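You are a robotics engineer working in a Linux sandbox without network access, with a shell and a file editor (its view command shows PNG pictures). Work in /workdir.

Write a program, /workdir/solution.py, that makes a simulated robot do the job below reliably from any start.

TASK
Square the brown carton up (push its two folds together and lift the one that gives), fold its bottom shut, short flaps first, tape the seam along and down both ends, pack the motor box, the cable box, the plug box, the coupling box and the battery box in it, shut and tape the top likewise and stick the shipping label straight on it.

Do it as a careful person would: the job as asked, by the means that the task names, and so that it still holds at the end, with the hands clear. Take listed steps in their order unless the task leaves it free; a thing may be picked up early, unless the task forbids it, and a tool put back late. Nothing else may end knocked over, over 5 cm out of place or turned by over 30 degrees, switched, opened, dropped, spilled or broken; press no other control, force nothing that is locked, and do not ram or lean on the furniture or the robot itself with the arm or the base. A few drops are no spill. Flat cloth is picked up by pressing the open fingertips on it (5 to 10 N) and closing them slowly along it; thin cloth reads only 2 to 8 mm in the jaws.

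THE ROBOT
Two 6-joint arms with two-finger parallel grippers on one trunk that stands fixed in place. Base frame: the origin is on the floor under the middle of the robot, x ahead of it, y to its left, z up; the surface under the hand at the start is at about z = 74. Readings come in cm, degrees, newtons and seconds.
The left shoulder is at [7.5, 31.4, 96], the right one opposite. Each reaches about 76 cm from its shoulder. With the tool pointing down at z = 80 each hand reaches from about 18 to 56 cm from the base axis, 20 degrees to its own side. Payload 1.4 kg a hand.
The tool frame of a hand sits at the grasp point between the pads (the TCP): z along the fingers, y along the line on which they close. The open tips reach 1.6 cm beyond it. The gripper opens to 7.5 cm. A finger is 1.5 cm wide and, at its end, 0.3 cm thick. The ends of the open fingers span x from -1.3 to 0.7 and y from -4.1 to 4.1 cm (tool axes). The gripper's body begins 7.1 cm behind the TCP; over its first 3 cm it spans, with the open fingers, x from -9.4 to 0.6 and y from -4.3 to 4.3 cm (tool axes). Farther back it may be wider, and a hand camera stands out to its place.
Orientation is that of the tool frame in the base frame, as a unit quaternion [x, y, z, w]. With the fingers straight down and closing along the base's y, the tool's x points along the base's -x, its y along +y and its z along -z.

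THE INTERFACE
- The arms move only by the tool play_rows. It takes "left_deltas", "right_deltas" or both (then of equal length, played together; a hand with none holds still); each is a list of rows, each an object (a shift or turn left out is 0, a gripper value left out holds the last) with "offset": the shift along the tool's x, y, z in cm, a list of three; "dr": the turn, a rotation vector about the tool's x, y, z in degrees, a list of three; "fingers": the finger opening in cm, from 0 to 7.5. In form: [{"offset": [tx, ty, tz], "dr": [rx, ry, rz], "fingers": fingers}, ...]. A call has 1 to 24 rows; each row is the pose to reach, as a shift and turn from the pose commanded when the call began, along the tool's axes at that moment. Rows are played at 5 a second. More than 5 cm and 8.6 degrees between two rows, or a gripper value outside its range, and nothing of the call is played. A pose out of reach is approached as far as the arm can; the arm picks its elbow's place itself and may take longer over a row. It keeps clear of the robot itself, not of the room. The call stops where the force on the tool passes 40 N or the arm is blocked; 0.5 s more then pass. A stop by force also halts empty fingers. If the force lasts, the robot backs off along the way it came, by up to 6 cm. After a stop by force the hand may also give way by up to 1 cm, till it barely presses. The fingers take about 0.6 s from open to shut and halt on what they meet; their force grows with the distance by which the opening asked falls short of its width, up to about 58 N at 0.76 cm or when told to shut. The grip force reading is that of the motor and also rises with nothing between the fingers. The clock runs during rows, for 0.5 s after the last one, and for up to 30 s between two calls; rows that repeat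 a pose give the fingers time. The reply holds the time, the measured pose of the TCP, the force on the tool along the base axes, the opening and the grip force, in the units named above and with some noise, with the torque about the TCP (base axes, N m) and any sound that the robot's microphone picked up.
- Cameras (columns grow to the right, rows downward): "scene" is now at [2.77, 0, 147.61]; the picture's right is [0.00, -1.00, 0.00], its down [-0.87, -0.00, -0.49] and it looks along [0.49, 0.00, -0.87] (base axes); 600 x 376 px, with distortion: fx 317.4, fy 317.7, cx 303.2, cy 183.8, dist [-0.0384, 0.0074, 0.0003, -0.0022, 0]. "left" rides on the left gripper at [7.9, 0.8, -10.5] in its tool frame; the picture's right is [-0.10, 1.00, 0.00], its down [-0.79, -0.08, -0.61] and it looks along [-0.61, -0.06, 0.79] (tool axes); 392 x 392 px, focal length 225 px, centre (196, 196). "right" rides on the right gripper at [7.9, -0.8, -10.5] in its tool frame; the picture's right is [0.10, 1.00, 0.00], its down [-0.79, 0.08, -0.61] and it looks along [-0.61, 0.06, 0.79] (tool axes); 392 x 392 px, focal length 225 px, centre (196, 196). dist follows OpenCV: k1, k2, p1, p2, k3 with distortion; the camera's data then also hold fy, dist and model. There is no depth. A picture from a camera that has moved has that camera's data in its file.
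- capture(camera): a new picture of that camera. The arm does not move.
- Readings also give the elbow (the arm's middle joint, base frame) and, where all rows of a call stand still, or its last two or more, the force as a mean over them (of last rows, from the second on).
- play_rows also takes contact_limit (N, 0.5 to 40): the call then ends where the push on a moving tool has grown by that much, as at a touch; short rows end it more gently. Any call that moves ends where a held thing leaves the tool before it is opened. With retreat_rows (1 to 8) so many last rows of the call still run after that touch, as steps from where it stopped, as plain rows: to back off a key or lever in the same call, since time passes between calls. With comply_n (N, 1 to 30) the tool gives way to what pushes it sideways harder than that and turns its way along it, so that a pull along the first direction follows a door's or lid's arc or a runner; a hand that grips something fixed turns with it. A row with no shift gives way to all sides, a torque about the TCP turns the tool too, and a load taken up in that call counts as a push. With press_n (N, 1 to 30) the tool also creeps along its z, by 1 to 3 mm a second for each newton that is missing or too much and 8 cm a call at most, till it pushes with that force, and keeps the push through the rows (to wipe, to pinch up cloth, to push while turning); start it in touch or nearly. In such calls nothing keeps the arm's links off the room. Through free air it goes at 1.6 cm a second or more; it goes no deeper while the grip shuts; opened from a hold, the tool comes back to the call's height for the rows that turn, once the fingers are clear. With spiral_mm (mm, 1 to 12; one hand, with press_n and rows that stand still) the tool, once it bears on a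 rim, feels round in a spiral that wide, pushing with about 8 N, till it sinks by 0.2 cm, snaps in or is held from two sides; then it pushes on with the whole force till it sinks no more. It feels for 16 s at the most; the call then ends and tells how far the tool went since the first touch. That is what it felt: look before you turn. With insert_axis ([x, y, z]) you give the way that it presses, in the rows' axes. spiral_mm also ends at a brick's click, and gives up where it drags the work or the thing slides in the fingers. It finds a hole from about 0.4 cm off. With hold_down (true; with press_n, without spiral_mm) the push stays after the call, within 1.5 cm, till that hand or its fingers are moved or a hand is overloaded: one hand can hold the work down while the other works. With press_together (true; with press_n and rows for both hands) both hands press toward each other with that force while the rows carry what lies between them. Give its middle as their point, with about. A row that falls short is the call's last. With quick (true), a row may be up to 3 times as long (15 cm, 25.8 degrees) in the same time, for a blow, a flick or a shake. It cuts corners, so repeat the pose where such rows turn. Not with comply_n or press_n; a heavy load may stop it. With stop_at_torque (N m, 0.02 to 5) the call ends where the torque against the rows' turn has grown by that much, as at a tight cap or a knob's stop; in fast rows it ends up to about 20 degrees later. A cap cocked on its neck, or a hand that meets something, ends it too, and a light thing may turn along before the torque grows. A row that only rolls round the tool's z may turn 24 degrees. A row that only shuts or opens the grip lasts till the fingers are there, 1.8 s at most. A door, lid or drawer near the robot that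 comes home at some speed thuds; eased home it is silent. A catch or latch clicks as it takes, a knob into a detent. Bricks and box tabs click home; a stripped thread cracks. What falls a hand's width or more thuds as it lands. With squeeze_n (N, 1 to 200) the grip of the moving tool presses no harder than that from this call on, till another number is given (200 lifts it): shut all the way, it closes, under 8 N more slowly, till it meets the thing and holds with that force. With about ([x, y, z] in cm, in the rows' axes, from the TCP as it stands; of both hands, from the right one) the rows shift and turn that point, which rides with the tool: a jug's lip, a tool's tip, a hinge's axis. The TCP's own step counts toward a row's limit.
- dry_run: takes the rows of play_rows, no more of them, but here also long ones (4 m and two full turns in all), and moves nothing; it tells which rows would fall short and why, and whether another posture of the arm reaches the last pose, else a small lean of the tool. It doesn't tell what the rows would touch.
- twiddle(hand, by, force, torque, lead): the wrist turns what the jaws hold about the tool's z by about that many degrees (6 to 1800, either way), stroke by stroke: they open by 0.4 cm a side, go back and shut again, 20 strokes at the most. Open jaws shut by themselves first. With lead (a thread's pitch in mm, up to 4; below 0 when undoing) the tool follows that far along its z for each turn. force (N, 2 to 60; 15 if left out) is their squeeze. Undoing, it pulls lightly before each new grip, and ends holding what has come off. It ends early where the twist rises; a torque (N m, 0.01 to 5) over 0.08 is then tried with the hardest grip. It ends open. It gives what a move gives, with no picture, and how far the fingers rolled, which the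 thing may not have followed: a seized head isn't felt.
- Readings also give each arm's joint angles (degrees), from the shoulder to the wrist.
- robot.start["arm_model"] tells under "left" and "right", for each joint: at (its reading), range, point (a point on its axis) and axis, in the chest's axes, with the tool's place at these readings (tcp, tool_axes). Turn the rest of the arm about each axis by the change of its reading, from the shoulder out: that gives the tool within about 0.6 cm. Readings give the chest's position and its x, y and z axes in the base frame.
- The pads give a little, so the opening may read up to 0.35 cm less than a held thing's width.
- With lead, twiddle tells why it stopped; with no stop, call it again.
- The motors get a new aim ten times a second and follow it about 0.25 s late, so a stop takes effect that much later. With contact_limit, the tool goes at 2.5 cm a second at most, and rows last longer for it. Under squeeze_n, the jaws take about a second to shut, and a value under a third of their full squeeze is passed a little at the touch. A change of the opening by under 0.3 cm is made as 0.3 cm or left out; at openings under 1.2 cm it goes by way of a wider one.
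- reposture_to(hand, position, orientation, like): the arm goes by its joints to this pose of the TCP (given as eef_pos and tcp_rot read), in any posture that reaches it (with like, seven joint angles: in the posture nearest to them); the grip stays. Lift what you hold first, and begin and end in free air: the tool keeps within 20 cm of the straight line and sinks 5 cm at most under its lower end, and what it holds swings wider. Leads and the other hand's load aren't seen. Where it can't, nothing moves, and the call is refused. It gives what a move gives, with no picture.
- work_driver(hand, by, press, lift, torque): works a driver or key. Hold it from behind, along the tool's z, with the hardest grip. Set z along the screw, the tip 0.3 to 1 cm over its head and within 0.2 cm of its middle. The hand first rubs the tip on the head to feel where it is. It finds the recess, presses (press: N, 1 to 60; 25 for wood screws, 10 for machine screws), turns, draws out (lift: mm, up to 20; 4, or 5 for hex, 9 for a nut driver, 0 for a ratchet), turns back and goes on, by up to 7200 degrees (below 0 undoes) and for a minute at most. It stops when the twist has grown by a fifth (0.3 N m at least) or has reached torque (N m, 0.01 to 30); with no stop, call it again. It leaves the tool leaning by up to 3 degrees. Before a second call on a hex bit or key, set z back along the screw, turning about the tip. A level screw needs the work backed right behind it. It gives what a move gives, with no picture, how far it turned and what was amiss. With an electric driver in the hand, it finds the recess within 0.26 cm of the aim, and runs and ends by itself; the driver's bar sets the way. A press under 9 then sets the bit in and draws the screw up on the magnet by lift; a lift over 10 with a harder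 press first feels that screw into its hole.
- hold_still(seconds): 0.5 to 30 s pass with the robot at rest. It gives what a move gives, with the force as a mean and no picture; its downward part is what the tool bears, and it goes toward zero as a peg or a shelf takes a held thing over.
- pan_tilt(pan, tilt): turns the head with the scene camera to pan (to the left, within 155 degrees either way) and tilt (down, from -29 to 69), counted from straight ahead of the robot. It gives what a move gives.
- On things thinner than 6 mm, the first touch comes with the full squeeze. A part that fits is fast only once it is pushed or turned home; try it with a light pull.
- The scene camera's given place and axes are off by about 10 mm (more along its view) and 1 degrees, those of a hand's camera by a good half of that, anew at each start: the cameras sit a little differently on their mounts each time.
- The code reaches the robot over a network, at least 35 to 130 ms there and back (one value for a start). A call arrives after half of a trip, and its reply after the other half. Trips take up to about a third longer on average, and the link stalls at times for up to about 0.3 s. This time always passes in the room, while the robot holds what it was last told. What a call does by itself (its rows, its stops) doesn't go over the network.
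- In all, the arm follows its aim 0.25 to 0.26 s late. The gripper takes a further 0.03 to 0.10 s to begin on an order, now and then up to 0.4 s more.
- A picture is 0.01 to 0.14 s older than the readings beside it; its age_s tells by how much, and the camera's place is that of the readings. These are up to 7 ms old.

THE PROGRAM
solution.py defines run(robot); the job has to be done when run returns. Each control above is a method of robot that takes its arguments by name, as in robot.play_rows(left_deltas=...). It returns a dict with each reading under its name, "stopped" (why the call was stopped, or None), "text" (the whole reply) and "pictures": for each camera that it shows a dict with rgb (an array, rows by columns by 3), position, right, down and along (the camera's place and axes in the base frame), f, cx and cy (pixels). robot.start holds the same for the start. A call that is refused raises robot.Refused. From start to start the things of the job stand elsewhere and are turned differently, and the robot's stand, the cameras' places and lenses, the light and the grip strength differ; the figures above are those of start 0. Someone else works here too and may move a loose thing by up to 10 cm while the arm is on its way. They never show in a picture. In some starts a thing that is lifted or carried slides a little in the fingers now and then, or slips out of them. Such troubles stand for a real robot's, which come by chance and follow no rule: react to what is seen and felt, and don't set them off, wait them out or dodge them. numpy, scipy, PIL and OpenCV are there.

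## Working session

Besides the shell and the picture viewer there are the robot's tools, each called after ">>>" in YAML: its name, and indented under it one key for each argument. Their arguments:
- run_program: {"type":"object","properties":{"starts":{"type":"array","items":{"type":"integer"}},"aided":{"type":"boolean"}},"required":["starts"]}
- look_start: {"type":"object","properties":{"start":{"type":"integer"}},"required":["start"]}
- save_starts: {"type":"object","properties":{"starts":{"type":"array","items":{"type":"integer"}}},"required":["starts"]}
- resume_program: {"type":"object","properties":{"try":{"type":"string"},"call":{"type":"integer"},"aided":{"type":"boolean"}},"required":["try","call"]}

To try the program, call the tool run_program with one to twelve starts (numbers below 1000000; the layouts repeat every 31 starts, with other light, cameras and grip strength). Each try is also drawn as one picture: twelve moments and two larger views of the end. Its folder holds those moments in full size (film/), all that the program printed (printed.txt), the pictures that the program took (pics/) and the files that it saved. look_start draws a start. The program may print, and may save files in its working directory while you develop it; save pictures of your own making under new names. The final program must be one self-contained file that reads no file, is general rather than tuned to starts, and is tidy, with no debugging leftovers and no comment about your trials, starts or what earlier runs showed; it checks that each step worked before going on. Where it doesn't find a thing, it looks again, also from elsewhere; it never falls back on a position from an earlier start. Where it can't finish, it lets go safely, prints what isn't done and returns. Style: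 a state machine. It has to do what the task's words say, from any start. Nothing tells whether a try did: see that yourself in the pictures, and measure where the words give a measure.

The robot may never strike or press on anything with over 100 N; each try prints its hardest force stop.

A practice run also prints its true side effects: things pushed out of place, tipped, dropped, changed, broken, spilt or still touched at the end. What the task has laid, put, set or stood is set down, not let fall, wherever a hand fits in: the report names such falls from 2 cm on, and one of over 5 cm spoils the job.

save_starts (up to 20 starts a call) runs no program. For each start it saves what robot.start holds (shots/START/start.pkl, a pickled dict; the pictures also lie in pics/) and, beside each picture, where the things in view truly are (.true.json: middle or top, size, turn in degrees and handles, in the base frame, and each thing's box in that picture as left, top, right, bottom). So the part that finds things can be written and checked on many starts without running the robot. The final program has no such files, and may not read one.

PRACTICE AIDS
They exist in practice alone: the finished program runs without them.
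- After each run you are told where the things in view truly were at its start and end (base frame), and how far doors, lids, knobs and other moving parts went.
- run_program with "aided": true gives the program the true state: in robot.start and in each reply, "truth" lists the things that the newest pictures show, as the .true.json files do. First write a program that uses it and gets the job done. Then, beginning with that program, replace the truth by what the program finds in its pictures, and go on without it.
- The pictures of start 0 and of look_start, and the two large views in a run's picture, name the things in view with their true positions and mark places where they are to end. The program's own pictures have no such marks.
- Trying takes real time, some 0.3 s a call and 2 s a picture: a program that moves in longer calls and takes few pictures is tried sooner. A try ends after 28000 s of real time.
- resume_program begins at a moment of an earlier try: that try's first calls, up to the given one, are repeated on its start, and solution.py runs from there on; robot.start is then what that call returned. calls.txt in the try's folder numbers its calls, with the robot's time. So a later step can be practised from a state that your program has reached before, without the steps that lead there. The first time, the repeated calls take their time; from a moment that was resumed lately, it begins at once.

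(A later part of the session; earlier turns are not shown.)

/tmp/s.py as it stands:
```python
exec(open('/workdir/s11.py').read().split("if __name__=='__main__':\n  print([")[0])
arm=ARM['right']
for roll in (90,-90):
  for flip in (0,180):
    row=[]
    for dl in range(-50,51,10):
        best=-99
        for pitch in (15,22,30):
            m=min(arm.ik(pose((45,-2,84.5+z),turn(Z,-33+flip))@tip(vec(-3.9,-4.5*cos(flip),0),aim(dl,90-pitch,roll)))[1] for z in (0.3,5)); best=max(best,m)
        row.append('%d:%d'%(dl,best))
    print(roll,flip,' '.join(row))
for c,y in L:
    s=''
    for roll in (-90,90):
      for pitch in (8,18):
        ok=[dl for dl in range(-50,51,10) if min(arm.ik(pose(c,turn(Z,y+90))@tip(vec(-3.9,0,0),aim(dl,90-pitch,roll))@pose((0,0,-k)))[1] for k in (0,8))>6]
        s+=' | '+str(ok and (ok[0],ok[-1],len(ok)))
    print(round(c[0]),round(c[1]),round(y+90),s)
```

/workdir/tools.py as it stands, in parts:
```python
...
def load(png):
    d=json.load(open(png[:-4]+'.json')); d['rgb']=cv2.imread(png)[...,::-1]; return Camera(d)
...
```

```bash
cd /workdir; cat new/rig.py new/model.py
```

```text
class Rig:
    """The robot's arms, driven by true poses in the base frame.

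    The joints are soft, so each command leads its goal by what friction, the load and the wanted push will take."""
    STIFFNESS = np.radians([80, 80, 80, 10, 10, 10])
    FRICTION = vec(0.25, 1.25, 1.05, 1.05, 1.05, 1.0)
    SAG = vec(0, 0.15, 0.25, 0, 0, 0)
    PARKED = vec(-50, 0, 110, 60, 90, 0)

    def __init__(self, robot):
        self.robot = robot
        chest = np.array(robot.start["chest position"], float)
        self.arm = {h: Arm(robot.start["arm_model"][h], chest) for h in HANDS}
        self.room = Room(self.arm)
        self.bias, self.slack, self.trim = ({h: np.zeros(6) for h in HANDS} for _ in range(3))
        self.push = {h: NONE for h in HANDS}
        self.point = {h: TIP for h in HANDS}
        self.load = {h: (0.0, NONE) for h in HANDS}
        self.angles, self.now, self.opening, self.heard = {}, {}, {}, []
        self.read(robot.start)
        self.goal, self.sent = dict(self.angles), dict(self.angles)
        self.unsure = set(HANDS)

    def read(self, reply):
        for h in HANDS:
            if h + "_joint angles" in reply:
                self.angles[h] = np.array(reply[h + "_joint angles"], float)[Arm.USED] + self.bias[h]
                self.now[h] = self.arm[h].fk(self.angles[h])
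                self.opening[h] = reply[h + "_opening"]
        if "heard" in reply:
            self.heard.append(str(reply["heard"]))
        return reply

    def correct(self, hand, bias):
        """From now on take the joints to lie this far from their readings."""
        arm, change = self.arm[hand], bias - self.bias[hand]
        arm.lo, arm.hi = arm.lo + change, arm.hi + change
        for angles in (self.bias, self.angles, self.goal, self.sent):
            angles[hand] = angles[hand] + change
        self.now[hand] = arm.fk(self.angles[hand])

    def aimed(self, hand):
        return self.arm[hand].fk(self.goal[hand])

    def lag(self, hand):
        """How far the hand's working point is from its goal."""
        return apply(self.now[hand], self.point[hand]) - apply(self.aimed(hand), self.point[hand])

    def carry(self, hand, balls=(), weight=0.0, centre=NONE, point=TIP):
        """Take note of what the hand holds, in the tool's axes; by default, nothing."""
        self.room.held[hand] = np.reshape(balls, (-1, 4))
        self.load[hand], self.point[hand] = (weight, centre), point

    def lead(self, hand, q, push):
        """The joint command that holds the arm at q while it pushes with this force."""
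        arm = self.arm[hand]
        T = arm.fk(q)
        weight, centre = self.load[hand]
        torque = arm.torques(q, apply(T, self.point[hand]), push) + arm.torques(q, apply(T, centre), weight * Z)
        q = np.clip(q + torque / self.STIFFNESS + self.FRICTION * self.slack[hand] - self.SAG + self.trim[hand], arm.lo + 0.5, arm.hi - 0.5)
        straight = max(0, 4 - arm.bend + self.bias[hand][2] - q[2])
        return q + straight * vec(0, -0.5, 1, -0.5, 0, 0)

    def play(self, commands, fingers=None, **options):
        """Send joint commands as rows, with rows put between where a step is too long."""
        def told(h, q):
            return self.arm[h].fk(q - self.bias[h])
        rows = {h: [self.sent[h]] for h in commands}
        for ends in zip(*commands.values()):
            steps = [gap(told(h, rows[h][-1]), told(h, q)) for h, q in zip(commands, ends)]
            n = max(1, math.ceil(max(max(d / 4.6, a / 8.0) for d, a in steps)))
            for h, q in zip(commands, ends):
                rows[h] += list(np.linspace(rows[h][-1], q, n + 1)[1:])
        for i in range(1, len(next(iter(rows.values()))), 24):
            deltas = {}
            for h, path in rows.items():
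                steps = [inv(told(h, self.sent[h])) @ told(h, q) for q in path[i:i + 24]]
                grip = {"fingers": float(fingers[h])} if fingers and h in fingers else {}
                deltas[h + "_deltas"] = [dict(grip, offset=D[:3, 3].tolist(), dr=rotvec(D[:3, :3]).tolist()) for D in steps]
            try:
                reply = self.read(self.robot.play_rows(**deltas, **options))
                why = reply["stopped"] or next(("%s: %s" % item for item in reply.items() if "out of reach" in item[0]), None)
            except self.robot.Refused as refusal:
                why = str(refusal)
            for h, path in rows.items():
                self.sent[h] = path[i:i + 24][-1]
                if why:
                    self.sent[h] = self.goal[h] = self.angles[h]
                    self.slack[h], self.trim[h], self.push[h] = np.zeros(6), np.zeros(6), NONE
                    self.unsure.add(h)
            if why:
                raise Trouble("a move was cut short (%s)" % why)

    def run(self, angles, pushes=None, fingers=None, **options):
        """Lead the arms through these joint angles, one row each."""
        commands = {h: [] for h in angles}
        for h, path in angles.items():
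            for i, q in enumerate(path):
                self.slack[h] = np.clip(self.slack[h] + (q - self.goal[h]) / 0.25, -1, 1)
                self.goal[h], self.push[h] = q, pushes[h][i] if pushes else NONE
                commands[h].append(self.lead(h, q, self.push[h]))
        self.play(commands, fingers, **options)

    def solve(self, hand, T):
        q, margin = self.arm[hand].ik(T)
        if margin < -1:
            raise Trouble("the %s hand cannot reach %s" % (hand, T[:3, 3].round()))
        return q

    def follow(self, paths, step=1.5, deg=5.0, push=None, fingers=None, **options):
        """Go straight through way poses, the hands in time with each other. push gives a force for all poses or for each."""
        angles, pushes = {h: [] for h in paths}, {h: [] for h in paths}
        last = {h: (self.aimed(h), self.push[h]) for h in paths}
        for i in range(len(next(iter(paths.values())))):
            ends = {h: (paths[h][i], np.broadcast_to(push[h], (len(paths[h]), 3))[i] if push else NONE) for h in paths}
            sizes = [(*gap(last[h][0], ends[h][0]), np.linalg.norm(ends[h][1] - last[h][1])) for h in paths]
            n = max(1, math.ceil(max(max(d / step, a / deg, f / 3) for d, a, f in sizes) - 1e-6))
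            for h, t in itertools.product(paths, np.arange(1, n + 1) / n):
                angles[h].append(self.solve(h, blend(last[h][0], ends[h][0], t)))
                pushes[h].append(last[h][1] * (1 - t) + ends[h][1] * t)
            last = ends
        self.run(angles, pushes, fingers, **options)

    def press(self, forces):
        """Change the push of the hands where they are."""
        self.follow({h: [self.aimed(h)] for h in forces}, push=forces)

    def gauge(self, hand, opening, skip=(), alone=True):
        other = OTHER[hand]
        return self.room.gauge(hand, opening, None if alone else self.room.balls(other, self.goal[other], self.opening[other]), skip)

    def rate(self, hand, poses, opening=0.0, skip=()):
        """How well the arm can take these poses: far from its joints' limits and clear of things. Below 0 it cannot."""
        Q = []
        margin = 20
        for T in poses:
            q, spare = self.arm[hand].ik(T)
            Q.append(q)
            margin = min(margin, spare)
            if margin < 0:
                return margin - 100
        gaps = self.gauge(hand, opening, skip)(np.array(Q))
        clear = min(gaps[:, 2:].min(), gaps[..., 1:].min())
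        return margin + 6 * min(clear, 2) if clear > 0 else 6 * clear

    def travel(self, goals, fingers=None):
        """Bring the hands to these poses or joint angles by clear ways, together where they keep apart."""
        goals = {h: g if g.ndim == 1 else self.solve(h, g) for h, g in goals.items()}
        rows = {}
        for h, q in goals.items():
            gaps = self.gauge(h, max(self.opening[h], (fingers or {}).get(h, 0)), alone=len(goals) == 2)
            rows[h] = self.pace(h, self.room.way(h, self.goal[h], q, gaps))
            self.trim[h] = np.zeros(6)
        if len(rows) == 2:
            n = max(len(r) for r in rows.values())
            rows = {h: np.vstack([r] + [r[-1]] * (n - len(r))) for h, r in rows.items()}
            apart = self.apart(rows["left"], rows["right"])
            if apart.min() < min(4, apart[0] - 0.5, apart[-1] - 0.5):
                for h in HANDS if self.apart(rows["left"][0], goals["right"]).min() < 4 else HANDS[::-1]:
                    self.travel({h: goals[h]}, fingers)
                return
        self.run(rows, fingers=fingers)

    def apart(self, left, right, opening=7.5):
        """The gap between the arms, for each pair of their sets of angles."""
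        left, right = np.broadcast_arrays(left, right)
        return self.room.gauge("left", opening, self.room.balls("right", right, opening))(left)[..., -1].min(1)

    def pace(self, hand, corners):
        """Rows along a way that start and stop gently."""
        Q = np.vstack([corners[0]] + [self.room.line(a, b, 1.0)[1:] for a, b in zip(corners, corners[1:])])
        _, tcp, R = self.arm[hand].frames(Q)
        turned = np.degrees(Rot.from_matrix(R[:-1].transpose(0, 2, 1) @ R[1:]).magnitude())
        along = np.append(0, np.cumsum(np.maximum(np.linalg.norm(np.diff(tcp, axis=0), axis=1) / 3.8, turned / 6.5) + 1e-6))
        n = math.ceil(along[-1]) + 2
        speed = np.minimum(np.minimum(np.arange(n) + 1, n - np.arange(n)) / 3, 1)
        return np.column_stack([np.interp(np.cumsum(speed) / speed.sum() * along[-1], along, q) for q in Q.T])

    def settle(self, *hands):
        """In free air, take out what is left between the goal and the pose reached."""
        for _ in range(3):
            commands = {}
            for h in (h for h in hands if np.linalg.norm(self.lag(h)) > 0.2):
                error = self.goal[h] - self.angles[h]
                behind, past = error * self.slack[h] >= 0, (error * self.slack[h] < 0) & (np.abs(error) > 0.3)
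                self.trim[h] = self.trim[h] + np.where(behind | past, error, 0) * 0.8
                self.slack[h] = np.where(past, -np.sign(self.slack[h]), self.slack[h])
                commands[h] = [self.lead(h, self.goal[h], self.push[h])] * 2
            if commands:
                self.play(commands)

    def reach(self, goals, fingers=None):
        self.travel(goals, fingers)
        self.settle(*goals)

    def grip(self, hand, opening, rows=3, **options):
        self.play({hand: [self.sent[hand]] * rows}, {hand: opening}, **options)

    def wait(self, seconds):
        self.read(self.robot.hold_still(seconds=seconds))

    def park(self, *hands):
        """Put the arms aside, out of the head's view. There a command that has got out of step is set anew."""
        goals = {h: self.PARKED for h in hands or HANDS if np.abs(self.goal[h] - self.PARKED).max() > 1}
        if goals:
            self.travel(goals)
        for h in self.unsure.intersection(hands or HANDS):
            q = self.sent[h] - self.bias[h]
            T = self.arm[h].fk(q)
            self.read(self.robot.reposture_to(hand=h, position=T[:3, 3].tolist(), orientation=Rot.from_matrix(T[:3, :3]).as_quat().tolist(),
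                                              like=np.insert(q, 2, 0).tolist()))
            self.unsure.remove(h)

    def back_off(self, hand):
        """Stop pushing and move up and away from whatever the hand is near."""
        gaps = self.gauge(hand, self.opening[hand], alone=False)
        self.goal[hand] = self.angles[hand]
        steps = [2 * unit(d) for d in itertools.product((-1, 0, 1), (-1, 0, 1), (0, 1)) if any(d)]
        path = [self.now[hand]]
        for _ in range(10):
            poses = [pose(step) @ path[-1] for step in steps]
            Q, margins = zip(*(self.arm[hand].ik(T) for T in poses))
            crowding = np.maximum(3 - gaps(np.array(Q)), 0).max(1).sum(1)
            best = int(np.argmin(crowding - 0.3 * np.array(steps)[:, 2] + 100 * (np.array(margins) < 0)))
            if margins[best] < 0 or not crowding.any():
                break
            path.append(poses[best])
            if not crowding[best]:
                break
        self.follow({hand: path})


# The carton's frame lies at its middle, with x along the long walls. Flaps are listed in the order of FLAPS.
FLAPS = {"right": (-Y, 8.7, 5.05), "far": (X, 12.17, 4.65), "left": (Y, 8.7, 5.05), "near": (-X, 12.17, 4.65)}
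OPEN, SHUT = (0, 0, 0, 0), (90, 90, 90, 90)
MIDDLE = {"bottom up": TABLE + 13.55, "upright": TABLE + 5.25}
LID, FLOOR = 5.27, -4.45

# Size (along the fingers, across them, height) and colour, in the order of packing.
BOXES = {"motor": ((12.5, 5.2, 4.3), "white"), "cable": ((11.0, 5.5, 3.6), "orange tape"), "plug": ((7.0, 4.8, 3.2), "green"),
         "coupling": ((4.2, 5.2, 4.0), "blue"), "battery": ((3.4, 6.0, 2.6), "yellow")}

# The gun's frame: x from the handle to the nose, z along the roll's axle, which stands upright on the table.
GUN_HEIGHT = TABLE + 2.9
HUB, HANDLE, ROLLER = vec(3.62, 1.15, 0), vec(-8.72, -1.44, 0), vec(13.9, -4.65, 0)
GUN_BALLS = np.array([(*HUB, 6.0), (9.5, -2.5, 0, 3.2), (13.5, -4.2, 0, 3.2)] + [(x, -1.44, 0, 1.8) for x in (-4, -7.5, -11, -14)])

# The label's frame: x along it, away from the end that sticks out of the feeder.
LABEL, LABEL_HEIGHT = (11.4, 7.6, 0.02), TABLE + 7.5


def carton_blocks(C, corner, upper, lower):
    """The carton's walls and flaps. corner is the angle between two walls; a flap's angle is 90 when it is shut."""
    d, n = vec(-cos(corner), sin(corner), 0), vec(sin(corner), cos(corner), 0)
    walls = ((-8.5 * d - 0.2 * Y, -Y, 24.0), (12 * X + 0.17 * n, n, 17.0), (8.5 * d + 0.2 * Y, Y, 24.0), (-12 * X - 0.17 * n, -n, 17.0))
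    blocks = []
    for (middle, out, width), (_, _, hinge), angles in zip(walls, FLAPS.values(), zip(upper, lower)):
        along = vec(-out[1], out[0], 0)
        blocks.append(block(C @ pose(middle, np.array([out, along, Z]).T), (0.38, width, 2 * hinge)))
        for end, angle in zip((Z, -Z), angles):
            run, face = end * cos(angle) - out * sin(angle), out * cos(angle) + end * sin(angle)
            blocks.append(block(C @ pose(middle + end * hinge + 4.25 * run, np.array([face, along, run]).T), (0.38, width - 0.6, 8.5)))
    return blocks


def lying(x, y, yaw, corner):
    """The frame of a carton that lies on a long wall, whose middle is at x, y; its top points along yaw."""
    return flat(x, y, yaw) @ pose((0, -8.5 * cos(corner), 0.39 + 8.5 * sin(corner)), np.column_stack([Y, Z, X]))


def lying_blocks(values):
    return carton_blocks(lying(*values), values[3], OPEN, OPEN)


def standing(values, stance):
    return flat(*values[:3], MIDDLE[stance])


def standing_blocks(values, stance):
    """values: the carton's place and yaw, its corner angle and the angles of its upper flaps."""
    return carton_blocks(standing(values, stance), values[3], values[4:], OPEN if stance == "bottom up" else SHUT)


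def box_balls(size):
    a, b, h = vec(*size) / 2 - 1
    return np.array([(x, y, z, 1.3) for x in np.linspace(-a, a, 2 + int(a)) for y in (-b, b) for z in (-h, h)])


def box_pose(values, size):
    return flat(*values[:3], TABLE + size[2] / 2)


def gun_blocks(G):
    return [block(G @ pose(HUB), (10.8, 10.8, 5.8)), block(G @ pose(HANDLE), (12.6, 2.2, 3)), block(G @ pose((12, -3, 0)), (6.5, 5.5, 5.8))]


def red_parts(G):
    """The gun's handle and the face of its hub, a disc made of strips."""
    return [block(G @ pose(HANDLE), (12.4, 2.05, 2.6))] + [block(G @ pose(HUB + 2.45 * Z, turn(Z, a)), (7.07, 0.95, 0.1)) for a in range(0, 180, 15)]


def feeder_blocks(L):
    return [block(L @ pose((2.7, 0, -3.8)), (11, 11.5, 7.5))]
```

```bash
cd /workdir; cat new/see.py new/eyes.py
```

```text
CORNERS = np.array([(x, y, z) for x in (-1, 1) for y in (-1, 1) for z in (-1, 1)], float)
COLOURS = {  # log red/green and log blue/green, less those of the table
    "table": [(0, 0)], "grey": [(0.34, 0)], "brown": [(0.52, -0.3)], "tape": [(0.7, -0.62)],
    "orange": [(0.9, -0.75), (0.9, -1.1)], "yellow": [(0.42, -0.8), (0.5, -1.3)],
    "green": [(-0.2, -0.32), (0.02, -0.24)], "blue": [(-0.2, 0.5), (0.05, 0.33)], "red": [(1.15, -0.08)]}


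def corners(blocks):
    """The eight corners of each block."""
    T = np.array([T for T, _ in blocks])
    return np.einsum("bij,bkj->bki", T[:, :3, :3], CORNERS * np.array([half for _, half in blocks])[:, None]) + T[:, None, :3, 3]


def sample(image, px):
    px = np.asarray(px, np.float32)
    return cv2.remap(image, px.reshape(len(px), -1, 2), None, cv2.INTER_LINEAR).reshape(px.shape[:-1] + image.shape[2:])


def between(px, ends, t):
    """Points part of the way between pairs of projected corners."""
    px = px.reshape(-1, 2)
    return px[ends[:, 0]] * (1 - t[:, None]) + px[ends[:, 1]] * t[:, None]


class Picture:
    """A picture without its lens's distortion, its pixels sorted by colour, and the camera's pose T."""

    def __init__(self, pic):
        u, _, vt = np.linalg.svd(np.column_stack([pic["right"], pic["down"], pic["along"]]))
        self.T = pose(pic["position"], u @ vt)
        self.f = vec(pic["f"], pic.get("fy", pic["f"]))
        self.c = vec(pic["cx"], pic["cy"]) - 0.5
        K = np.array([[self.f[0], 0, self.c[0]], [0, self.f[1], self.c[1]], [0, 0, 1]])
        self.rgb = cv2.undistort(np.ascontiguousarray(pic["rgb"]), K, np.array(pic.get("dist", np.zeros(5)), float))
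        smooth = cv2.GaussianBlur(self.rgb.astype(np.float32), (0, 0), 0.6) + 4
        tint = np.log(smooth[..., ::2] / smooth[..., 1:2])
        teal = (tint[..., 0] < -0.18) & (np.abs(tint[..., 1]) < 0.2) & (smooth[..., 1] > 40)
        self.tint = tint - (np.median(tint[teal], 0) if teal.sum() > 500 else np.float32((-0.34, -0.04)))
        self.light = smooth[..., 1] / (np.median(smooth[..., 1][teal]) if teal.sum() > 500 else 130)
        self.look = np.dstack([self.tint, 0.15 * np.minimum(self.light, 1.8)])
        unlike = np.array([np.min([((self.tint - np.float32(t)) ** 2).sum(-1) for t in tints], 0) for tints in COLOURS.values()])
        for d, nearest in zip(unlike, unlike == unlike.min(0)):  # a thin fringe of mixed colour goes to what lies beside it
            d += 10 - 10 * cv2.dilate(cv2.erode(nearest.astype(np.uint8), np.ones((3, 3))), np.ones((7, 7)))
        self.colour = {name: nearest & (self.light > 0.15) for name, nearest in zip(COLOURS, unlike == unlike.min(0))}
        self.colour["white"] = self.colour["grey"] & (self.light > 0.85)
        self.colour["dark"] = self.colour["grey"] & (self.light < 0.7) | (self.light <= 0.15)
        self.masks = {}

    def mask(self, colours):
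        if colours not in self.masks:
            self.masks[colours] = np.any([self.colour[name] for name in colours.split()], 0).astype(np.float32)
        return self.masks[colours]

    def patches(self, colours, least=12):
        """The pixels of each patch of these colours, the largest first."""
        mask = cv2.morphologyEx(self.mask(colours).astype(np.uint8), cv2.MORPH_OPEN, np.ones((2, 2), np.uint8), anchor=(0, 0))
        _, labels, stats, _ = cv2.connectedComponentsWithStats(cv2.morphologyEx(mask, cv2.MORPH_CLOSE, np.ones((3, 3), np.uint8)))
        return [np.argwhere(labels == i)[:, ::-1] for i in 1 + np.argsort(-stats[1:, 4])[:16] if stats[i, 4] >= least]

    def project(self, p, T=None):
        """Pixels of points; NaN for those that are not before the camera."""
        q = apply(inv(self.T if T is None else T), p)
        return q[..., :2] / np.where(q[..., 2:] > 1, q[..., 2:], np.nan) * self.f + self.c

    def on_level(self, px, z):
        xy = (np.asarray(px, float) - self.c) / self.f
        d = np.concatenate([xy, np.ones(xy.shape[:-1] + (1,))], -1) @ self.T[:3, :3].T
        return self.T[:3, 3] + d * ((z - self.T[2, 3]) / d[..., 2:])

    def outline(self, px, spacing=2.5):
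        """Points on the outline of projected blocks: the two corners that each lies between, how far along, and its normal."""
        ends, lines = [], []
        for b in np.flatnonzero(np.isfinite(px).all((1, 2))):
            hull = 8 * b + cv2.convexHull(px[b].astype(np.float32), returnPoints=False).ravel()
            ends.append(np.column_stack([hull, np.roll(hull, -1)]))
        if not ends:
            return np.zeros((0, 2), int), np.zeros(0), np.zeros((0, 2))
        starts = np.cumsum([0] + [len(e) for e in ends[:-1]])
        ends, px = np.vstack(ends), px.reshape(-1, 2)
        a, d = px[ends[:, 0]], px[ends[:, 1]] - px[ends[:, 0]]
        length = np.linalg.norm(d, axis=1)
        normal = d[:, ::-1] * (1, -1) / (length[:, None] + 1e-9)
        count = np.minimum(length / spacing + 0.4, 200).astype(int)
        i = np.repeat(np.arange(len(ends)), count)
        t = (np.arange(len(i)) - (np.cumsum(count) - count)[i] + 0.5) / count[i]
        at = a[i] + d[i] * t[:, None]
        outside = np.maximum.reduceat((at + 0.3 * normal[i]) @ normal.T - (a * normal).sum(1), starts, 1).min(1) > 0
        keep = outside & (at > 3).all(1) & (at < vec(*self.rgb.shape[1::-1]) - 4).all(1)
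        return ends[i[keep]], t[keep], normal[i[keep]]

    def edges(self, px, colours, ground, reach):
        """Look across the outline, up to reach pixels either way, for where the colours give way to those of the ground.

        Gives the outline's points for which such an edge is seen, and how far along its normal each edge lies."""
        ends, t, normal = self.outline(px)
        if not len(t):
            return ends, t, normal, t
        at = between(px, ends, t)
        steps = np.arange(-reach - 3, reach + 3.1, 0.5)
        line = at[:, None] + normal[:, None] * steps[:, None]
        own, other = (sample(self.mask(c), line) for c in (colours, ground))
        total = np.cumsum(own - other, 1)
        best = 6 + np.argmax((total - 0.002 * np.abs(steps))[:, 6:-6], 1)
        rows, near = np.arange(len(t))[:, None], best[:, None] + np.arange(-5, 7)
        seen = (own[rows, near[:, :5]].mean(1) > 0.6) & (other[rows, near[:, -3:]].mean(1) > 0.5)
        tint = sample(self.look, line[rows, near])
        inner, outer = tint[:, :2].mean(1, keepdims=True), tint[:, -2:].mean(1, keepdims=True)
        share = ((tint - outer) * (inner - outer)).sum(-1) / (((inner - outer) ** 2).sum(-1) + 1e-6)
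        shift = steps[near[:, 0]] - 0.25 + 0.5 * share.clip(0, 1).sum(1)
        return ends[seen], t[seen], normal[seen], ((at * normal).sum(1) + shift)[seen]


def misfit(px, edges):
    """By how many pixels the projected blocks' outline misses each edge."""
    ends, t, normal, level = edges
    return np.nan_to_num((between(px, ends, t) * normal).sum(1) - level)


def fit(draw, sights, guess, spread, reaches):
    """The values for which outlines lie best on the edges seen, and the misfits in each sight.

    draw(values) gives projected blocks for each sight, which is a picture, the thing's colours and the ground's.
    The values keep to the guess within about their spread where the pictures don't tell."""
    guess, spread = vec(*guess), vec(*spread)
    x = guess
    for reach in reaches:
        edges = [pic.edges(px, colours, ground, reach) for px, (pic, colours, ground) in zip(draw(x), sights)]

        def errors(x):
            return np.concatenate([misfit(px, e) for px, e in zip(draw(x), edges)])
        r = errors(x)
        J = np.column_stack([(errors(x + d) - r) * 1e3 for d in np.diag(spread) * 1e-3])
        step = np.zeros(len(x))
        for scale in (0.5, 0.3, 0.2):
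            w = 1 / (1 + ((r + J @ step) / max(scale * reach, 0.5)) ** 2) / max(1, reach / 3) ** 2
            step = -np.linalg.solve(J.T * w @ J + np.eye(len(x)), J.T * w @ r + (x - guess) / spread)
        x = x + step * spread
    return x, [misfit(px, e) for px, e in zip(draw(x), edges)]


def agreement(sight, px):
    """The share of the blocks' outline, as far as nothing hides it, along which the picture shows an edge."""
    pic, colours, ground = sight
    ends, t, normal = pic.outline(px)
    if len(t) < 8:
        return 0.0
    beside = between(px, ends, t) + 2 * normal
    open_to_view = (sample(pic.mask(colours + " " + ground), beside) > 0.5).sum()
    size = np.ptp(between(px, ends, t), axis=0).max()
    misses = misfit(px, pic.edges(px, colours, ground, 3)) / min(0.9 + size / 120, 2.5)
    return np.exp(-misses ** 2).sum() / max(open_to_view, 0.5 * len(t))


def match(sight, shape, guesses, spread, reaches):
    """How well shape(values) fits the picture at best, from any of the guesses, and those values."""
    def draw(values):
        return [sight[0].project(corners(shape(values)))]
    best = (0.0, None)
    for guess in guesses:
        values = fit(draw, [sight], guess, spread, reaches)[0]
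        best = max(best, (agreement(sight, draw(values)[0]), values), key=lambda found: found[0])
    return best


class Eyes:
    """Finds the things of the job by laying their outlines on the edges in pictures."""
    CARD = "brown tape"
    HEAD_TILT = 58

    def __init__(self, rig):
        self.rig = rig
        self.seat = {h: inv(rig.now[h]) @ Picture(rig.robot.start["pictures"][h]).T for h in HANDS}
        self.mount = {name: np.eye(4) for name in ("scene",) + HANDS}
        self.size = {name: size for name, (size, _) in BOXES.items()}
        self.table = None

    def capture(self, name):
        """A picture with its camera's true pose; one from a hand also holds the joints' readings."""
        rig = self.rig
        pic = Picture(rig.robot.capture(camera=name)["pictures"][name])
        if name in HANDS:
            pic.readings = rig.arm[name].ik(pic.T @ inv(self.seat[name]))[0]
            pic.hand = rig.arm[name].fk(pic.readings + rig.bias[name])
            pic.T = pic.hand @ self.seat[name]
        pic.T = pic.T @ self.mount[name]
        return pic

    def viewpoints(self, hand, target, count, near=27, far=46):
        """Joint angles, as unlike as may be, at which the hand's camera looks down at the target past the fingers."""
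        rig = self.rig
        Q = rig.room.random.uniform((-60, -35, 30, -30, 35, -100), (55, 60, 150, 80, 135, 100), (120000, 6))
        _, tcp, R = rig.arm[hand].frames(Q)
        line = target - tcp - R @ self.seat[hand][:3, 3]
        way = np.linalg.norm(line, axis=1)
        ahead = R @ self.seat[hand][:3, :3] @ unit((0, -0.3, 1))
        Q = Q[((ahead * line).sum(1) > cos(13) * way) & (way > near) & (way < far) & (line[:, 2] < -0.6 * way)]
        Q = Q[rig.gauge(hand, 7.5, alone=False)(Q).min((1, 2)) > 3] if len(Q) else Q
        if not len(Q):
            return []
        chosen = [Q[np.argmin(np.abs(Q - np.median(Q, 0)).sum(1))]]
        while len(chosen) < count:
            chosen.append(Q[np.argmax(np.linalg.norm((Q[:, None] - chosen) * Room.WEIGHT ** 0.5, axis=2).min(1))])
        return chosen

    def views(self, hand, target, count):
        """Pictures of the target from the hand's camera, each from elsewhere."""
        rig = self.rig
        ahead = self.viewpoints(hand, target, count)
        while ahead:
            rig.travel({hand: ahead.pop(int(np.argmin([np.abs(q - rig.goal[hand]).sum() for q in ahead])))}, {hand: 7.5})
            rig.wait(0.5)
            yield self.capture(hand)

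    def calibrate(self):
        """Measure how the cameras sit and how far the joints lie from their readings, on views of the flat carton."""
        rig = self.rig
        rig.read(rig.robot.pan_tilt(pan=0, tilt=self.HEAD_TILT))
        rig.wait(0.5)
        first = self.capture("scene")
        place = self.flat_carton(first)
        if place is None:
            raise Trouble("the flat carton is not to be seen")
        pics = []
        for h in HANDS:
            pics += [(h, pic) for pic in self.views(h, vec(*place[:2], TABLE), 7)]
            rig.park(h)
        last = self.capture("scene")
        again = self.flat_carton(last)
        if again is None or np.abs(again - place).max() > 0.5:
            raise Trouble("the carton was moved while it was measured")

        def draw(x):
            points = corners(lying_blocks((*x[:3], 2)))
            bias, mount = ({h: x[i + 12 * k:i + 12 * k + 6] for k, h in enumerate(HANDS)} for i in (9, 15))
            return ([pic.project(points, pic.T @ nudge(x[3:9])) for pic in (first, last)]
                    + [pic.project(points, rig.arm[h].fk(pic.readings + bias[h]) @ self.seat[h] @ nudge(mount[h])) for h, pic in pics])
        sights = [(pic, "brown", "table") for pic in [first, last] + [pic for _, pic in pics]]
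        arm = (0.7, 0.7, 0.7, 2.5, 2.5, 3.5, 0.6, 0.6, 0.9, 0.4, 0.4, 0.3)
        x, misfits = fit(draw, sights, (*place[:3], *np.zeros(30)), (4, 4, 3, 1.2, 1.2, 2, 1.2, 1.2, 1.2) + arm * 2, (40, 40, 30, 20, 12, 8, 5, 4, 3, 3))
        if np.mean([len(m) > 50 and np.median(np.abs(m)) < 1.5 for m in misfits]) < 0.7:
            raise Trouble("the views of the carton do not agree")
        self.mount["scene"] = self.mount["scene"] @ nudge(x[3:9])
        for h, values in zip(HANDS, x[9:].reshape(2, 12)):
            rig.correct(h, values[:6])
            self.mount[h] = nudge(values[6:])
        return vec(*x[:3], 2)

    def flat_carton(self, pic):
        """Place, yaw and corner angle of the flat carton, in a picture whose camera is known only roughly."""
        for px in pic.patches("brown", 2000):
            (x, y), sides, angle = cv2.minAreaRect(pic.on_level(px, TABLE + 0.8)[:, :2].astype(np.float32))
            if 35 < max(sides) < 48 and 22 < min(sides) < 33:
                yaw = wrap(angle + 90 * (sides[0] > sides[1]), 180)
                return vec(x - 8.5 * sin(yaw), y + 8.5 * cos(yaw), yaw, 2)
        return None

    def surroundings(self, pic):
        """Note the table's outline, and give blocks for the white board that stands at its back."""
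        self.table = cv2.convexHull(pic.on_level(pic.patches("table")[0], TABLE)[:, :2].astype(np.float32))
        for px in pic.patches("white", 2500):
            p = pic.on_level(px, TABLE)
            foot = p[p[:, 0] < np.percentile(p[:, 0], 1) + 8]
            if foot[:, 0].min() > 55:
                x, (low, high) = np.percentile(foot[:, 0], 3), np.percentile(foot[:, 1], (0, 100))
                return [block(pose((x + 12, (low + high) / 2, TABLE + 15)), (24, high - low, 30))]
        return []

    def inside_table(self, p):
        return cv2.pointPolygonTest(self.table, (float(p[0]), float(p[1])), True)

    def middles(self, pic, colours, height, areas, taken=()):
        """Where on the table the patches of these colours lie whose size, in square cm, is in the given range; not in the blocks taken."""
        for px in pic.patches(colours):
            p = pic.on_level(px.mean(0), height)
            area = len(px) * (apply(inv(pic.T), p)[2] / pic.f[0]) ** 2
            if areas[0] < area < areas[1] and self.inside_table(p) > -2 and not (taken and distances(p, taken).min() < 1):
                yield p[:2]

    def carton(self, pic, shape, guess, spread, anywhere):
        """The values of the carton's shape near the guess or, failing that, anywhere its colour is."""
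        sight, reaches = (pic, self.CARD, "table white"), (20, 14, 9, 6, 4, 3, 2, 2)
        score, values = match(sight, shape, [guess], spread, reaches)
        if score < 0.6 and anywhere:
            middle = corners(shape(guess)).mean((0, 1))
            guesses = [vec(*(guess[:2] + p - middle[:2]), guess[2] + yaw, *guess[3:])
                       for p in self.middles(pic, self.CARD, middle[2], (200, 2000)) for yaw in (0, -25, 25, -50, 50)]
            score, values = match(sight, shape, [guess] + guesses, spread, reaches)
        return values if score > 0.45 else None

    def thing(self, pic, name, near=None, taken=()):
        """The pose of a box, the gun or the label: about the pose near, or else anywhere but in the blocks taken."""
        guesses = None if near is None else [(*near[:2, 3], bearing(near[:3, 0]))]
        if name in BOXES:
            return self.box(pic, name, guesses, taken)
        return self.gun(pic, guesses) if name == "gun" else self.label(pic, guesses, taken)

    def box(self, pic, name, guesses, taken):
        """A box that has fallen may lie on another side; then its size is noted anew."""
        size, colour = self.size[name], BOXES[name][1]
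        sight = (pic, colour + " grey", "table")

        def laid(size, guesses, spread, reaches):
            return (*match(sight, lambda v: [block(box_pose(v, size), size)], guesses, spread, reaches), size)
        if guesses:
            score, values, _ = laid(size, guesses, (1, 1, 8), (14, 9, 6, 4, 3, 2))
            return box_pose(values, size) if score > 0.6 else None
        middles = self.middles(pic, colour, TABLE + 0.7 * size[2], (0.25 * size[0] * size[1], 3 * size[0] * size[1]), taken)
        search = [(*p, yaw) for p in middles for yaw in range(0, 180, 30)], (2, 2, 25), (6, 5, 4, 3, 2, 2)
        best = laid(size, *search)
        if best[0] < 0.7:
            sides = [s for s in itertools.permutations(size) if s[2] < 7.5 and (s[0] > s[1]) == (size[0] > size[1])]
            best = max((laid(s, *search) for s in sides), key=lambda found: found[0] + 0.12 * (found[2] == size))
        if best[0] < 0.55:
            return None
        self.size[name] = best[2]
        return box_pose(*best[1:])

    def gun(self, pic, guesses):
        if not guesses:
            middles = list(self.middles(pic, "red", GUN_HEIGHT + 2, (8, 70)))
            pairs = [(hub, bearing(hub - handle) - bearing(HUB - HANDLE)) for hub, handle in itertools.permutations(middles, 2)
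                     if 9 < np.linalg.norm(hub - handle) < 16]
            guesses = [(*(hub - (turn(Z, yaw) @ HUB)[:2]), yaw) for hub, yaw in pairs]
        sight = (pic, "red", "table tape brown orange")
        score, values = match(sight, lambda v: red_parts(flat(*v, GUN_HEIGHT)), guesses, (1.5, 1.5, 6), (14, 9, 6, 4, 3, 2))
        return flat(*values, GUN_HEIGHT) if score > 0.5 else None

    def label(self, pic, guesses, taken):
        guesses = guesses or [(*p, yaw) for p in self.middles(pic, "white", LABEL_HEIGHT, (35, 130), taken) for yaw in (0, -30, 30, -60, 60)]
        sight = (pic, "white", "dark")
        score, values = match(sight, lambda v: [block(flat(*v, LABEL_HEIGHT), LABEL)], guesses, (2, 2, 20), (8, 6, 4, 3, 2, 2))
        return flat(*values, LABEL_HEIGHT) if score > 0.5 else None

    def held(self, hand, name, grip):
        """The tool's pose in the frame of the box or gun that it holds, which may have slid or turned between the pads."""
        pic = self.capture(hand)
        sight = (pic, "red", "tape orange table") if name == "gun" else (pic, BOXES[name][1] + " white", "table brown")

        def shape(values):
            T = pic.hand @ nudge(values) @ inv(grip)
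            return red_parts(T) if name == "gun" else [block(T, self.size[name])]
        guesses = [(0, 0, 0, 0, angle, 0) for angle in (0, -8, 8)]
        score, values = match(sight, shape, guesses, (0.6, 0.15, 0.4, 0.7, 5, 0.7), (30, 20, 12, 8, 5, 3, 3))
        return grip @ inv(nudge(values)) if score > 0.35 else None
```

```bash
cd /workdir; cat dry.py plot.py nt.py lastpics.py; ls runs | tail -20; sed -n 1,80p src/dev.py
```

```text
"""kinematic dry run of the whole job on known layouts: python3 dry.py [layouts]"""
from nt import *
import sys
LAY=pickle.load(open('layouts.pkl','rb'))
class Robot:
    class Refused(Exception): pass
    def __init__(s,n): s.start=pickle.load(open(f'shots/{n}/start.pkl','rb')); s.t=0
LOG={}
def play(g,commands,fingers=None,**o):
    n=len(next(iter(commands.values()))); g.robot.t+=0.2*n+0.7*math.ceil(n/24)
    for h in commands:
        g.sent[h]=commands[h][-1]; g.angles[h]=g.goal[h]; g.now[h]=g.arm[h].fk(g.goal[h])
        if fingers and h in fingers: g.opening[h]=fingers[h] if fingers[h] or 'squeeze_n' not in o else g.width
    g.heard.append('rip')
_run=Rig.run
def run_(g,angles,*a,**k):
    for h,Q in angles.items():
        m=min(g.arm[h].ik(g.arm[h].fk(q))[1] for q in Q); LOG['m']=min(LOG.get('m',99),m)
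        d=g.gauge(h,0,('carton','table','label')+tuple(BOXES)+('gun',))(np.array(Q)).min(); LOG['c']=min(LOG.get('c',99),d)
    QL,QR=(np.array(angles[h]) if h in angles else g.goal[h][None] for h in HANDS); LOG['a']=min(LOG.get('a',99),g.apart(QL,QR,0).min())
    return _run(g,angles,*a,**k)
Rig.run=run_; Rig.play=play; Rig.wait=lambda g,s: setattr(g.robot,'t',g.robot.t+s)
_park=Rig.park
def park(g,*h): g.unsure=set(); _park(g,*h)
Rig.park=park
_pick=Bench.pick
def pick(b,hand,name,grip,width,*a): b.rig.width=width or 0.0; LOG['x']=LOG.get('x','')+name[:3]+' '; _pick(b,hand,name,grip,width,*a); b.rig.width=0.3
Bench.pick=pick
_di=Job.draw_in
def di(j,name):
    r=_di(j,name); LOG['x']=LOG.get('x','')+('hook-%s '%name[:3] if r else ''); return r
Job.draw_in=di
Eyes.capture=lambda e,n: None; Eyes.held=lambda e,h,n,g: g
Eyes.carton=lambda e,pic,shape,guess,*a: guess
def main(n):
    L=LAY[n]; Eyes.calibrate=lambda e: vec(*L['carton'],2)
    def sur(e,pic):
        e.table=np.float32([(min(20,L['carton'][0]-12),-60),(99,-60),(99,58),(min(20,L['carton'][0]-12),58)]).reshape(-1,1,2); return [block(pose((max(v[0] for k,v in L.items() if 'box' in k)+21,10,89)),(24,45,30))]
    Eyes.surroundings=sur
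    def thing(e,pic,name,near=None,taken=()):
        if near is not None: return near
        if name=='gun': return flat(*L.get('red tape gun',(L['carton'][0],L['carton'][1]-42,10)),GUN_HEIGHT)
        if name=='label': x,y,a=L.get('shipping label',(70,-35,-90)); return flat(x,y,a+90,LABEL_HEIGHT)
        x,y,a=L[name+' box']; s=e.size[name]; return box_pose((x,y,a+90*(s[0]<s[1])),s)
    Eyes.thing=thing
    r=Robot(n); j=Job(r); j.rig.width=0.3; out=''; t0=time.time(); seq=[]
    while j.state!='done':
        st=j.state
        if not seq or seq[-1][0]!=st: LOG.clear(); seq.append([st,None])
        try: j.state=getattr(j,st)()
        except Trouble as e: out+=' FAIL %s: %s'%(st,e); seq[-1][1]=dict(LOG); break
        seq[-1][1]=dict(LOG)
        if j.failures[st]>=5: out+=' LOOP '+st; break
    bad=' '.join('%s(m%.0f c%.1f a%.1f)'%(s,l.get('m',99),l.get('c',99),l.get('a',99)) for s,l in seq if l.get('m',99)<3 or l.get('c',99)<0.5 or l.get('a',99)<0.5 or '-v' in sys.argv)
    print(n,'%.0fs cpu %.0f'%(r.t,time.time()-t0),bad,'|',' / '.join(l.get('x','') for s,l in seq if s in('clear','pack')),out,flush=True)
if __name__=='__main__':
    for n in [int(a) for a in sys.argv[1:] if a[0]!='-'] or range(20): main(n)
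from dry import *
import dry
def draw(j,im=None):
    S=7; im=np.full((75*S,130*S,3),255,np.uint8); px=lambda p:(int((65-p[1])*S),int((90-p[0])*S))
    for b in j.site():
        if b[2]-b[3]<78.5: cv2.circle(im,px(b),int(b[3]*S),(230,230,200),-1)
    for n,bl in j.room.things.items():
        if n!='table':
            for c in corners(bl) if bl else (): cv2.polylines(im,[cv2.convexHull(np.array([px(p) for p in c]))],True,(0,0,0),1)
            if n in BOXES: cv2.putText(im,n[:3],px(bl[0][0][:3,3]),0,0.5,(0,0,255))
    cv2.circle(im,px((6,30)),55*S,(0,200,0)); return im
ims=[]; _i=Job.__init__
def init(j,r): _i(j,r); dry.J=j
Job.__init__=init; Job.square=lambda j:'done'
for n in sys.argv[1:]: main(int(n)); ims.append(draw(dry.J)[:,:95*7])
cv2.imwrite('view/a.png',np.vstack([np.hstack(ims[i:i+2]) for i in range(0,len(ims),2)]))
import json, pickle, glob, time, warnings
for _f in ('kin','room','see','model','rig','eyes','bench','job'): exec(compile(open('/workdir/new/%s.py'%_f).read(),_f,'exec'))
np.set_printoptions(precision=2, suppress=True, linewidth=170)
def loadp(png):
    d=json.load(open(png[:-4]+'.json')); d['rgb']=cv2.imread(png)[...,::-1]; return Picture(d)
def overlay(pic,px,S=3,im=None,col=(255,0,255)):
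    im=cv2.resize(pic.rgb[...,::-1],None,fx=S,fy=S,interpolation=cv2.INTER_CUBIC) if im is None else im
    ends,t,n=pic.outline(px,2)
    for p in between(px,ends,t): cv2.circle(im,tuple(int(round(v)) for v in (p+0.5)*S-0.5),1,col,-1)
    return im
_st=pickle.load(open('/workdir/shots/17/start.pkl','rb'))
ARM={h:Arm(_st['arm_model'][h],np.array(_st['chest position'])) for h in HANDS}
import cv2,glob,numpy as np,sys
d=sys.argv[1]; items=[]
for a in sys.argv[2:]:
    cam,i=a.split(':'); f=sorted(glob.glob(f'runs/{d}*/pics/*_{cam}.png'))[int(i)]; im=cv2.imread(f)
    im=cv2.resize(im[50:290,190:430],(480,480),interpolation=cv2.INTER_CUBIC) if cam=='scene' else cv2.resize(im,(480,480))
    cv2.putText(im,f.split('/')[-1],(4,16),0,0.5,(0,255,255),1); items.append(im)
while len(items)>3 and len(items)%3: items.append(items[0]*0)
cv2.imwrite('view/a.png',np.vstack([np.hstack(items[k:k+3]) for k in range(0,len(items),3)]))
047_start48
048_start48
049_start48
050_start48
051_start48
052_start48
053_start48
054_start48
055_start48
056_start48
057_start48
058_start48
059_start48
060_start48
061_start48
062_start48
063_start33
063_start36
063_start48
064_start48
import pickle, sys, time, os, glob, copy
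np.set_printoptions(precision=2, suppress=True, linewidth=160)
CAM = {"left": (vec(7.9, 0.8, -10.5)), "right": vec(7.9, -0.8, -10.5)}
_init, _play = Rig.__init__, Rig.play
def _key(g):
    return np.array([g.time/1.2, *g.reply['left_eef_pos'], *g.reply['right_eef_pos']])
def mark(g, tag='', **extra):
    """checkpoint: a resume at the last play_rows call restores this state"""
    rec = dict(key=_key(g), tag=tag, state={k: copy.deepcopy(v) for k, v in g.__dict__.items() if k not in ('robot','reply','arm','now','force','opening','time','truth','room')}, room=copy.deepcopy((g.room.things,g.room.held)))
    with open('log2.pkl', 'ab') as f: pickle.dump(rec, f)
def records(path):
    out = []
    with open(path, 'rb') as f:
        while True:
            try: out.append(pickle.load(f))
            except EOFError: return out
def play(g, *a, **k):
    ok = _play(g, *a, **k); mark(g); return ok
Rig.play = play
def init(g, robot):
    _init(g, robot)
    if g.time > 0:
        for p in sorted(glob.glob('/workdir/runs/*/log2.pkl'))[::-1][:60]:
            hit = [r for r in records(p) if np.abs(r['key'] - _key(g)).max() < 0.12]
            if hit:
                g.__dict__.update(hit[-1]['state'])
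                if 'room' in hit[-1]: g.room.things,g.room.held=hit[-1]['room']
                mark(g); return
        print('NO CMD RECORD')
Rig.__init__ = init

def look_pose(rig, hand, target, along, dist, up=16, low=79):
    best = None
    along = unit(along)
    ref = unit(np.cross(along, Z + 0.01 * X))
    for a in range(0, 360, 10):
        R = tool(along, turn(along, a) @ ref) @ turn(Y, up)
        T = pose(np.asarray(target) - along * dist - R @ CAM[hand], R)
        q, m = rig.arm[hand].ik(T)
        if m > 4 and T[2, 3] > low:
            cost = abs(q[5]) + abs(q[4] - 90) - 2 * min(T[2, 3], 90)
            if best is None or cost < best[0]:
                best = (cost, q, T)
    return best and best[1:]

def goto(g, fingers=None, **T):
    return g.travel(T, fingers)

def state(g, tag='', hands=HANDS):
    f=lambda v,n=1: '('+' '.join('%.*f'%(n,x) for x in v)+')'
    print(tag, 't=%.0f'%g.time, ' | '.join('%s %s e%s %.0f F%s'%(h[0], f(g.tip(h)), f(g.tip(h)-apply(g.goal[h],g.point[h])), gap(g.now[h],g.goal[h])[1], f(g.force[h],0)) for h in hands))

def carton(g, cam='scene'):
    c=g.capture(cam); T=g.truth
    s=''; P={}
    for n,t in T.items():
        if n=='brown carton': s+=' front %s yaw %s tilt %s;'%(t['centre'],t['yaw'],t['tilt'])
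        elif n=='brown carton inside': s+=' in %s %s;'%(t['top'],t['yaw'])
        elif n.startswith('brown carton'): P[''.join(w[0] for w in n.split()[2:])]=t['now']
    print('   ',s,' '.join('%s=%.0f'%(k,P[k]) for k in sorted(P,key=lambda k:(len(k),k[1],k))))
    return c

def grasp(b,u=-7,flip=False,deep=0.6):
    R=turn(Y,90-b).T@tool(-Z,X if flip else -X)
    return pose(vec(u,-1.6,0)+R[:,2]*deep,R)
ROLLER=vec(14.1,-5,0)
def gunpose(p,s,gam):
    g=math.radians(gam); u=math.cos(g)*s-math.sin(g)*Z; v=-math.sin(g)*s-math.cos(g)*Z
    R=np.column_stack([u,v,np.cross(u,v)]); return pose(p-R@ROLLER,R)
def up(T,z): return pose(vec(0,0,z))@T
def gun(g,cam='scene'):
    g.capture(cam); t=g.truth.get('red tape gun'); print('   gun',t and {k:t[k] for k in ('centre','yaw','tilt','handles')})
    return t and pose(t['centre'],turn(Z,t['yaw']))
def tframe(g, show=True):
    """true carton frame: x = toward the left wall, z = toward the top"""
    if show: carton(g)
    else: g.capture('scene')
    T=g.truth; B='brown carton '
    th=getattr(g,'tth',90)
    for s in ('left','right','back'):
```

```bash
cd /workdir; sed -n 80,140p src/dev.py; tail -3 runs/064*/calls.txt | cut -c1-200; head -3 runs/063_start48/calls.txt | cut -c1-200; python3 -c "
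import json,glob
f=sorted(glob.glob('shots/17/pics/*scene.true.json'))[0]
d=json.load(open(f)); 
for t in (d if isinstance(d,list) else d.items()): print(str(t)[:260])
"
```

```text
    for s in ('left','right','back'):
        if B+s+' wall' in T: th=T[B+s+' wall']['now']; th=180-th if s=='back' else th
    g.tth=th
    d=vec(-cos(th),sin(th),0); n=vec(sin(th),cos(th),0)
    W={'front':-8.5*d-0.15*Y,'back':8.5*d+0.15*Y,'left':12*X+0.17*n,'right':-12*X-0.17*n}
    a,b=[],[]
    for s,w in W.items():
        k=B+s+' wall' if s!='front' else B[:-1]
        if k in T: a.append(w); b.append(T[k]['centre'])
        for e,sg in (('top',1),('bottom',-1)):
            k=B+s+' '+e+' flap'
            if k in T: a.append(w+Z*sg*(4.7 if s in('left','right') else 5.1)); b.append(T[k]['pivot'])
    a,b=np.array(a),np.array(b,float)
    if len(a)<3 or np.linalg.svd(a-a.mean(0))[1][1]<1:
        if B+'inside' not in T or B[:-1] not in T: print('no walls'); return getattr(g,'tF',None)
        c=vec(*T[B+'inside']['top'])-4.5*Z; z=Z if c[2]<80 else -Z; c[2]=T[B[:-1]]['centre'][2]
        y=turn(Z,T[B[:-1]]['yaw'])@Y; y*=np.sign(y@(c-T[B[:-1]]['centre']))
        return pose(c,np.column_stack([np.cross(y,z),y,z]))
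    R=Rot.align_vectors(b-b.mean(0),a-a.mean(0))[0].as_matrix()
    g.tF=pose(b.mean(0)-R@a.mean(0),R)
    return g.tF

PARK=vec(-50,0,110,60,90,0)
FLAPS={'left':(12*X,X,4.7,16.2),'right':(-12*X,-X,4.7,16.2),'front':(-8.7*Y,-Y,5.1,24),'back':(8.7*Y,Y,5.1,24)}
def carton_blocks(F, ang):
    B=[block(F,(24.4,17.8,10.2))]
    if F[2,2]>0.9 and ang.get(('left','top'),0)<30: B=[block(F@pose(p),(0.4,17.8,10.2) if p[0] else (24.4,0.4,10.2)) for p in (12.15*X,-12.15*X,8.7*Y,-8.7*Y)]
    for s,(p,n,h,w) in FLAPS.items():
        for e,sg in (('top',1),('bottom',-1)):
            a=ang.get((s,e),0); d=sg*Z*cos(a)-n*sin(a); t=np.cross(Z,n)
            B.append(block(F@pose(p+sg*h*Z+4.25*d,np.column_stack([d,t,np.cross(d,t)])),(8.5,w,0.4)))
    return B
def world(g, show=True):
    F=tframe(g,show); T=g.truth
    ang=g.__dict__.setdefault('tang',{})
    for s in FLAPS:
        for e in ('top','bottom'):
            if 'brown carton %s %s flap'%(s,e) in T: ang[s,e]=T['brown carton %s %s flap'%(s,e)]['now']
    if F is not None: g.room.things['carton']=carton_blocks(F,ang)
    for n,t in T.items():
        if n.endswith('box') or n in('red tape gun','carton leaflet'):
            if n!=getattr(g,'holding',''): g.room.things[n]=[block(pose(t['centre'],turn(Z,t['yaw'])),t['size'])]
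        if n=='shipping label': g.room.things.setdefault('feeder',[block(pose(vec(*t['centre'][:2],77.7),turn(Z,t['yaw'])),(11,15,7.6))])
    return F
def dry(g,h,*Ts):
    D=[inv(g.sent[h])@T for T in Ts]
    r=g.robot.dry_run(**{h+'_deltas':[dict(offset=d[:3,3].tolist(),dr=rotvec(d[:3,:3]).tolist()) for d in D]})
    print('dry',r['text'][:700].replace('\n',' | '))
_read=Rig.read
def read(g,reply):
    if 'heard' in reply: g.__dict__.setdefault('sounds',[]).append(reply['heard'])
    return _read(g,reply)
Rig.read=read
def sounds(g):
    s=g.__dict__.get('sounds',[]); g.sounds=[]; return s
def view(g,h,target,normal,dist=25,px=(196,110),n=150000):
    rng=np.random.default_rng(1); arm=g.arm[h]
    Q=rng.uniform(np.maximum(arm.lo+5,(-90,-50,15,-90,10,-150)),np.minimum(arm.hi-5,(90,80,160,90,170,150)),(n,6))
    _,tcp,R=arm.frames(Q); c=tcp+R@CAM[h]; d=target-c; L=np.linalg.norm(d,axis=1); d/=L[:,None]
    al=unit(vec(-0.61,-0.06*SIDE[h],0.79)+(px[1]-196)/225*vec(-0.79,0,-0.61)+(px[0]-196)/225*Y)
    cost=np.degrees(np.arccos(np.clip(((R@al)*d).sum(1),-1,1)))+np.abs(L-dist)*1.5+0.5*np.degrees(np.arccos(np.clip(-d@unit(normal),-1,1)))
10 11.3 s reposture_to
11 12.3 s play_rows
12 12.3 s capture
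1 4.0 s play_rows
2 5.2 s pan_tilt
3 5.3 s capture
('time_s', 0.0)
('things', [{'name': 'brown carton', 'centre': [39.0, 8.5, 74.2], 'size': [24.0, 10.1, 0.4], 'yaw': -90.0, 'tilt': 0, 'foot_top_z': [74.0, 74.3]}, {'name': 'motor box', 'centre': [26.4, 36.3, 76.1], 'size': [12.5, 5.2, 4.3], 'yaw': -177.0, 'tilt': 0, 'foot_top
```

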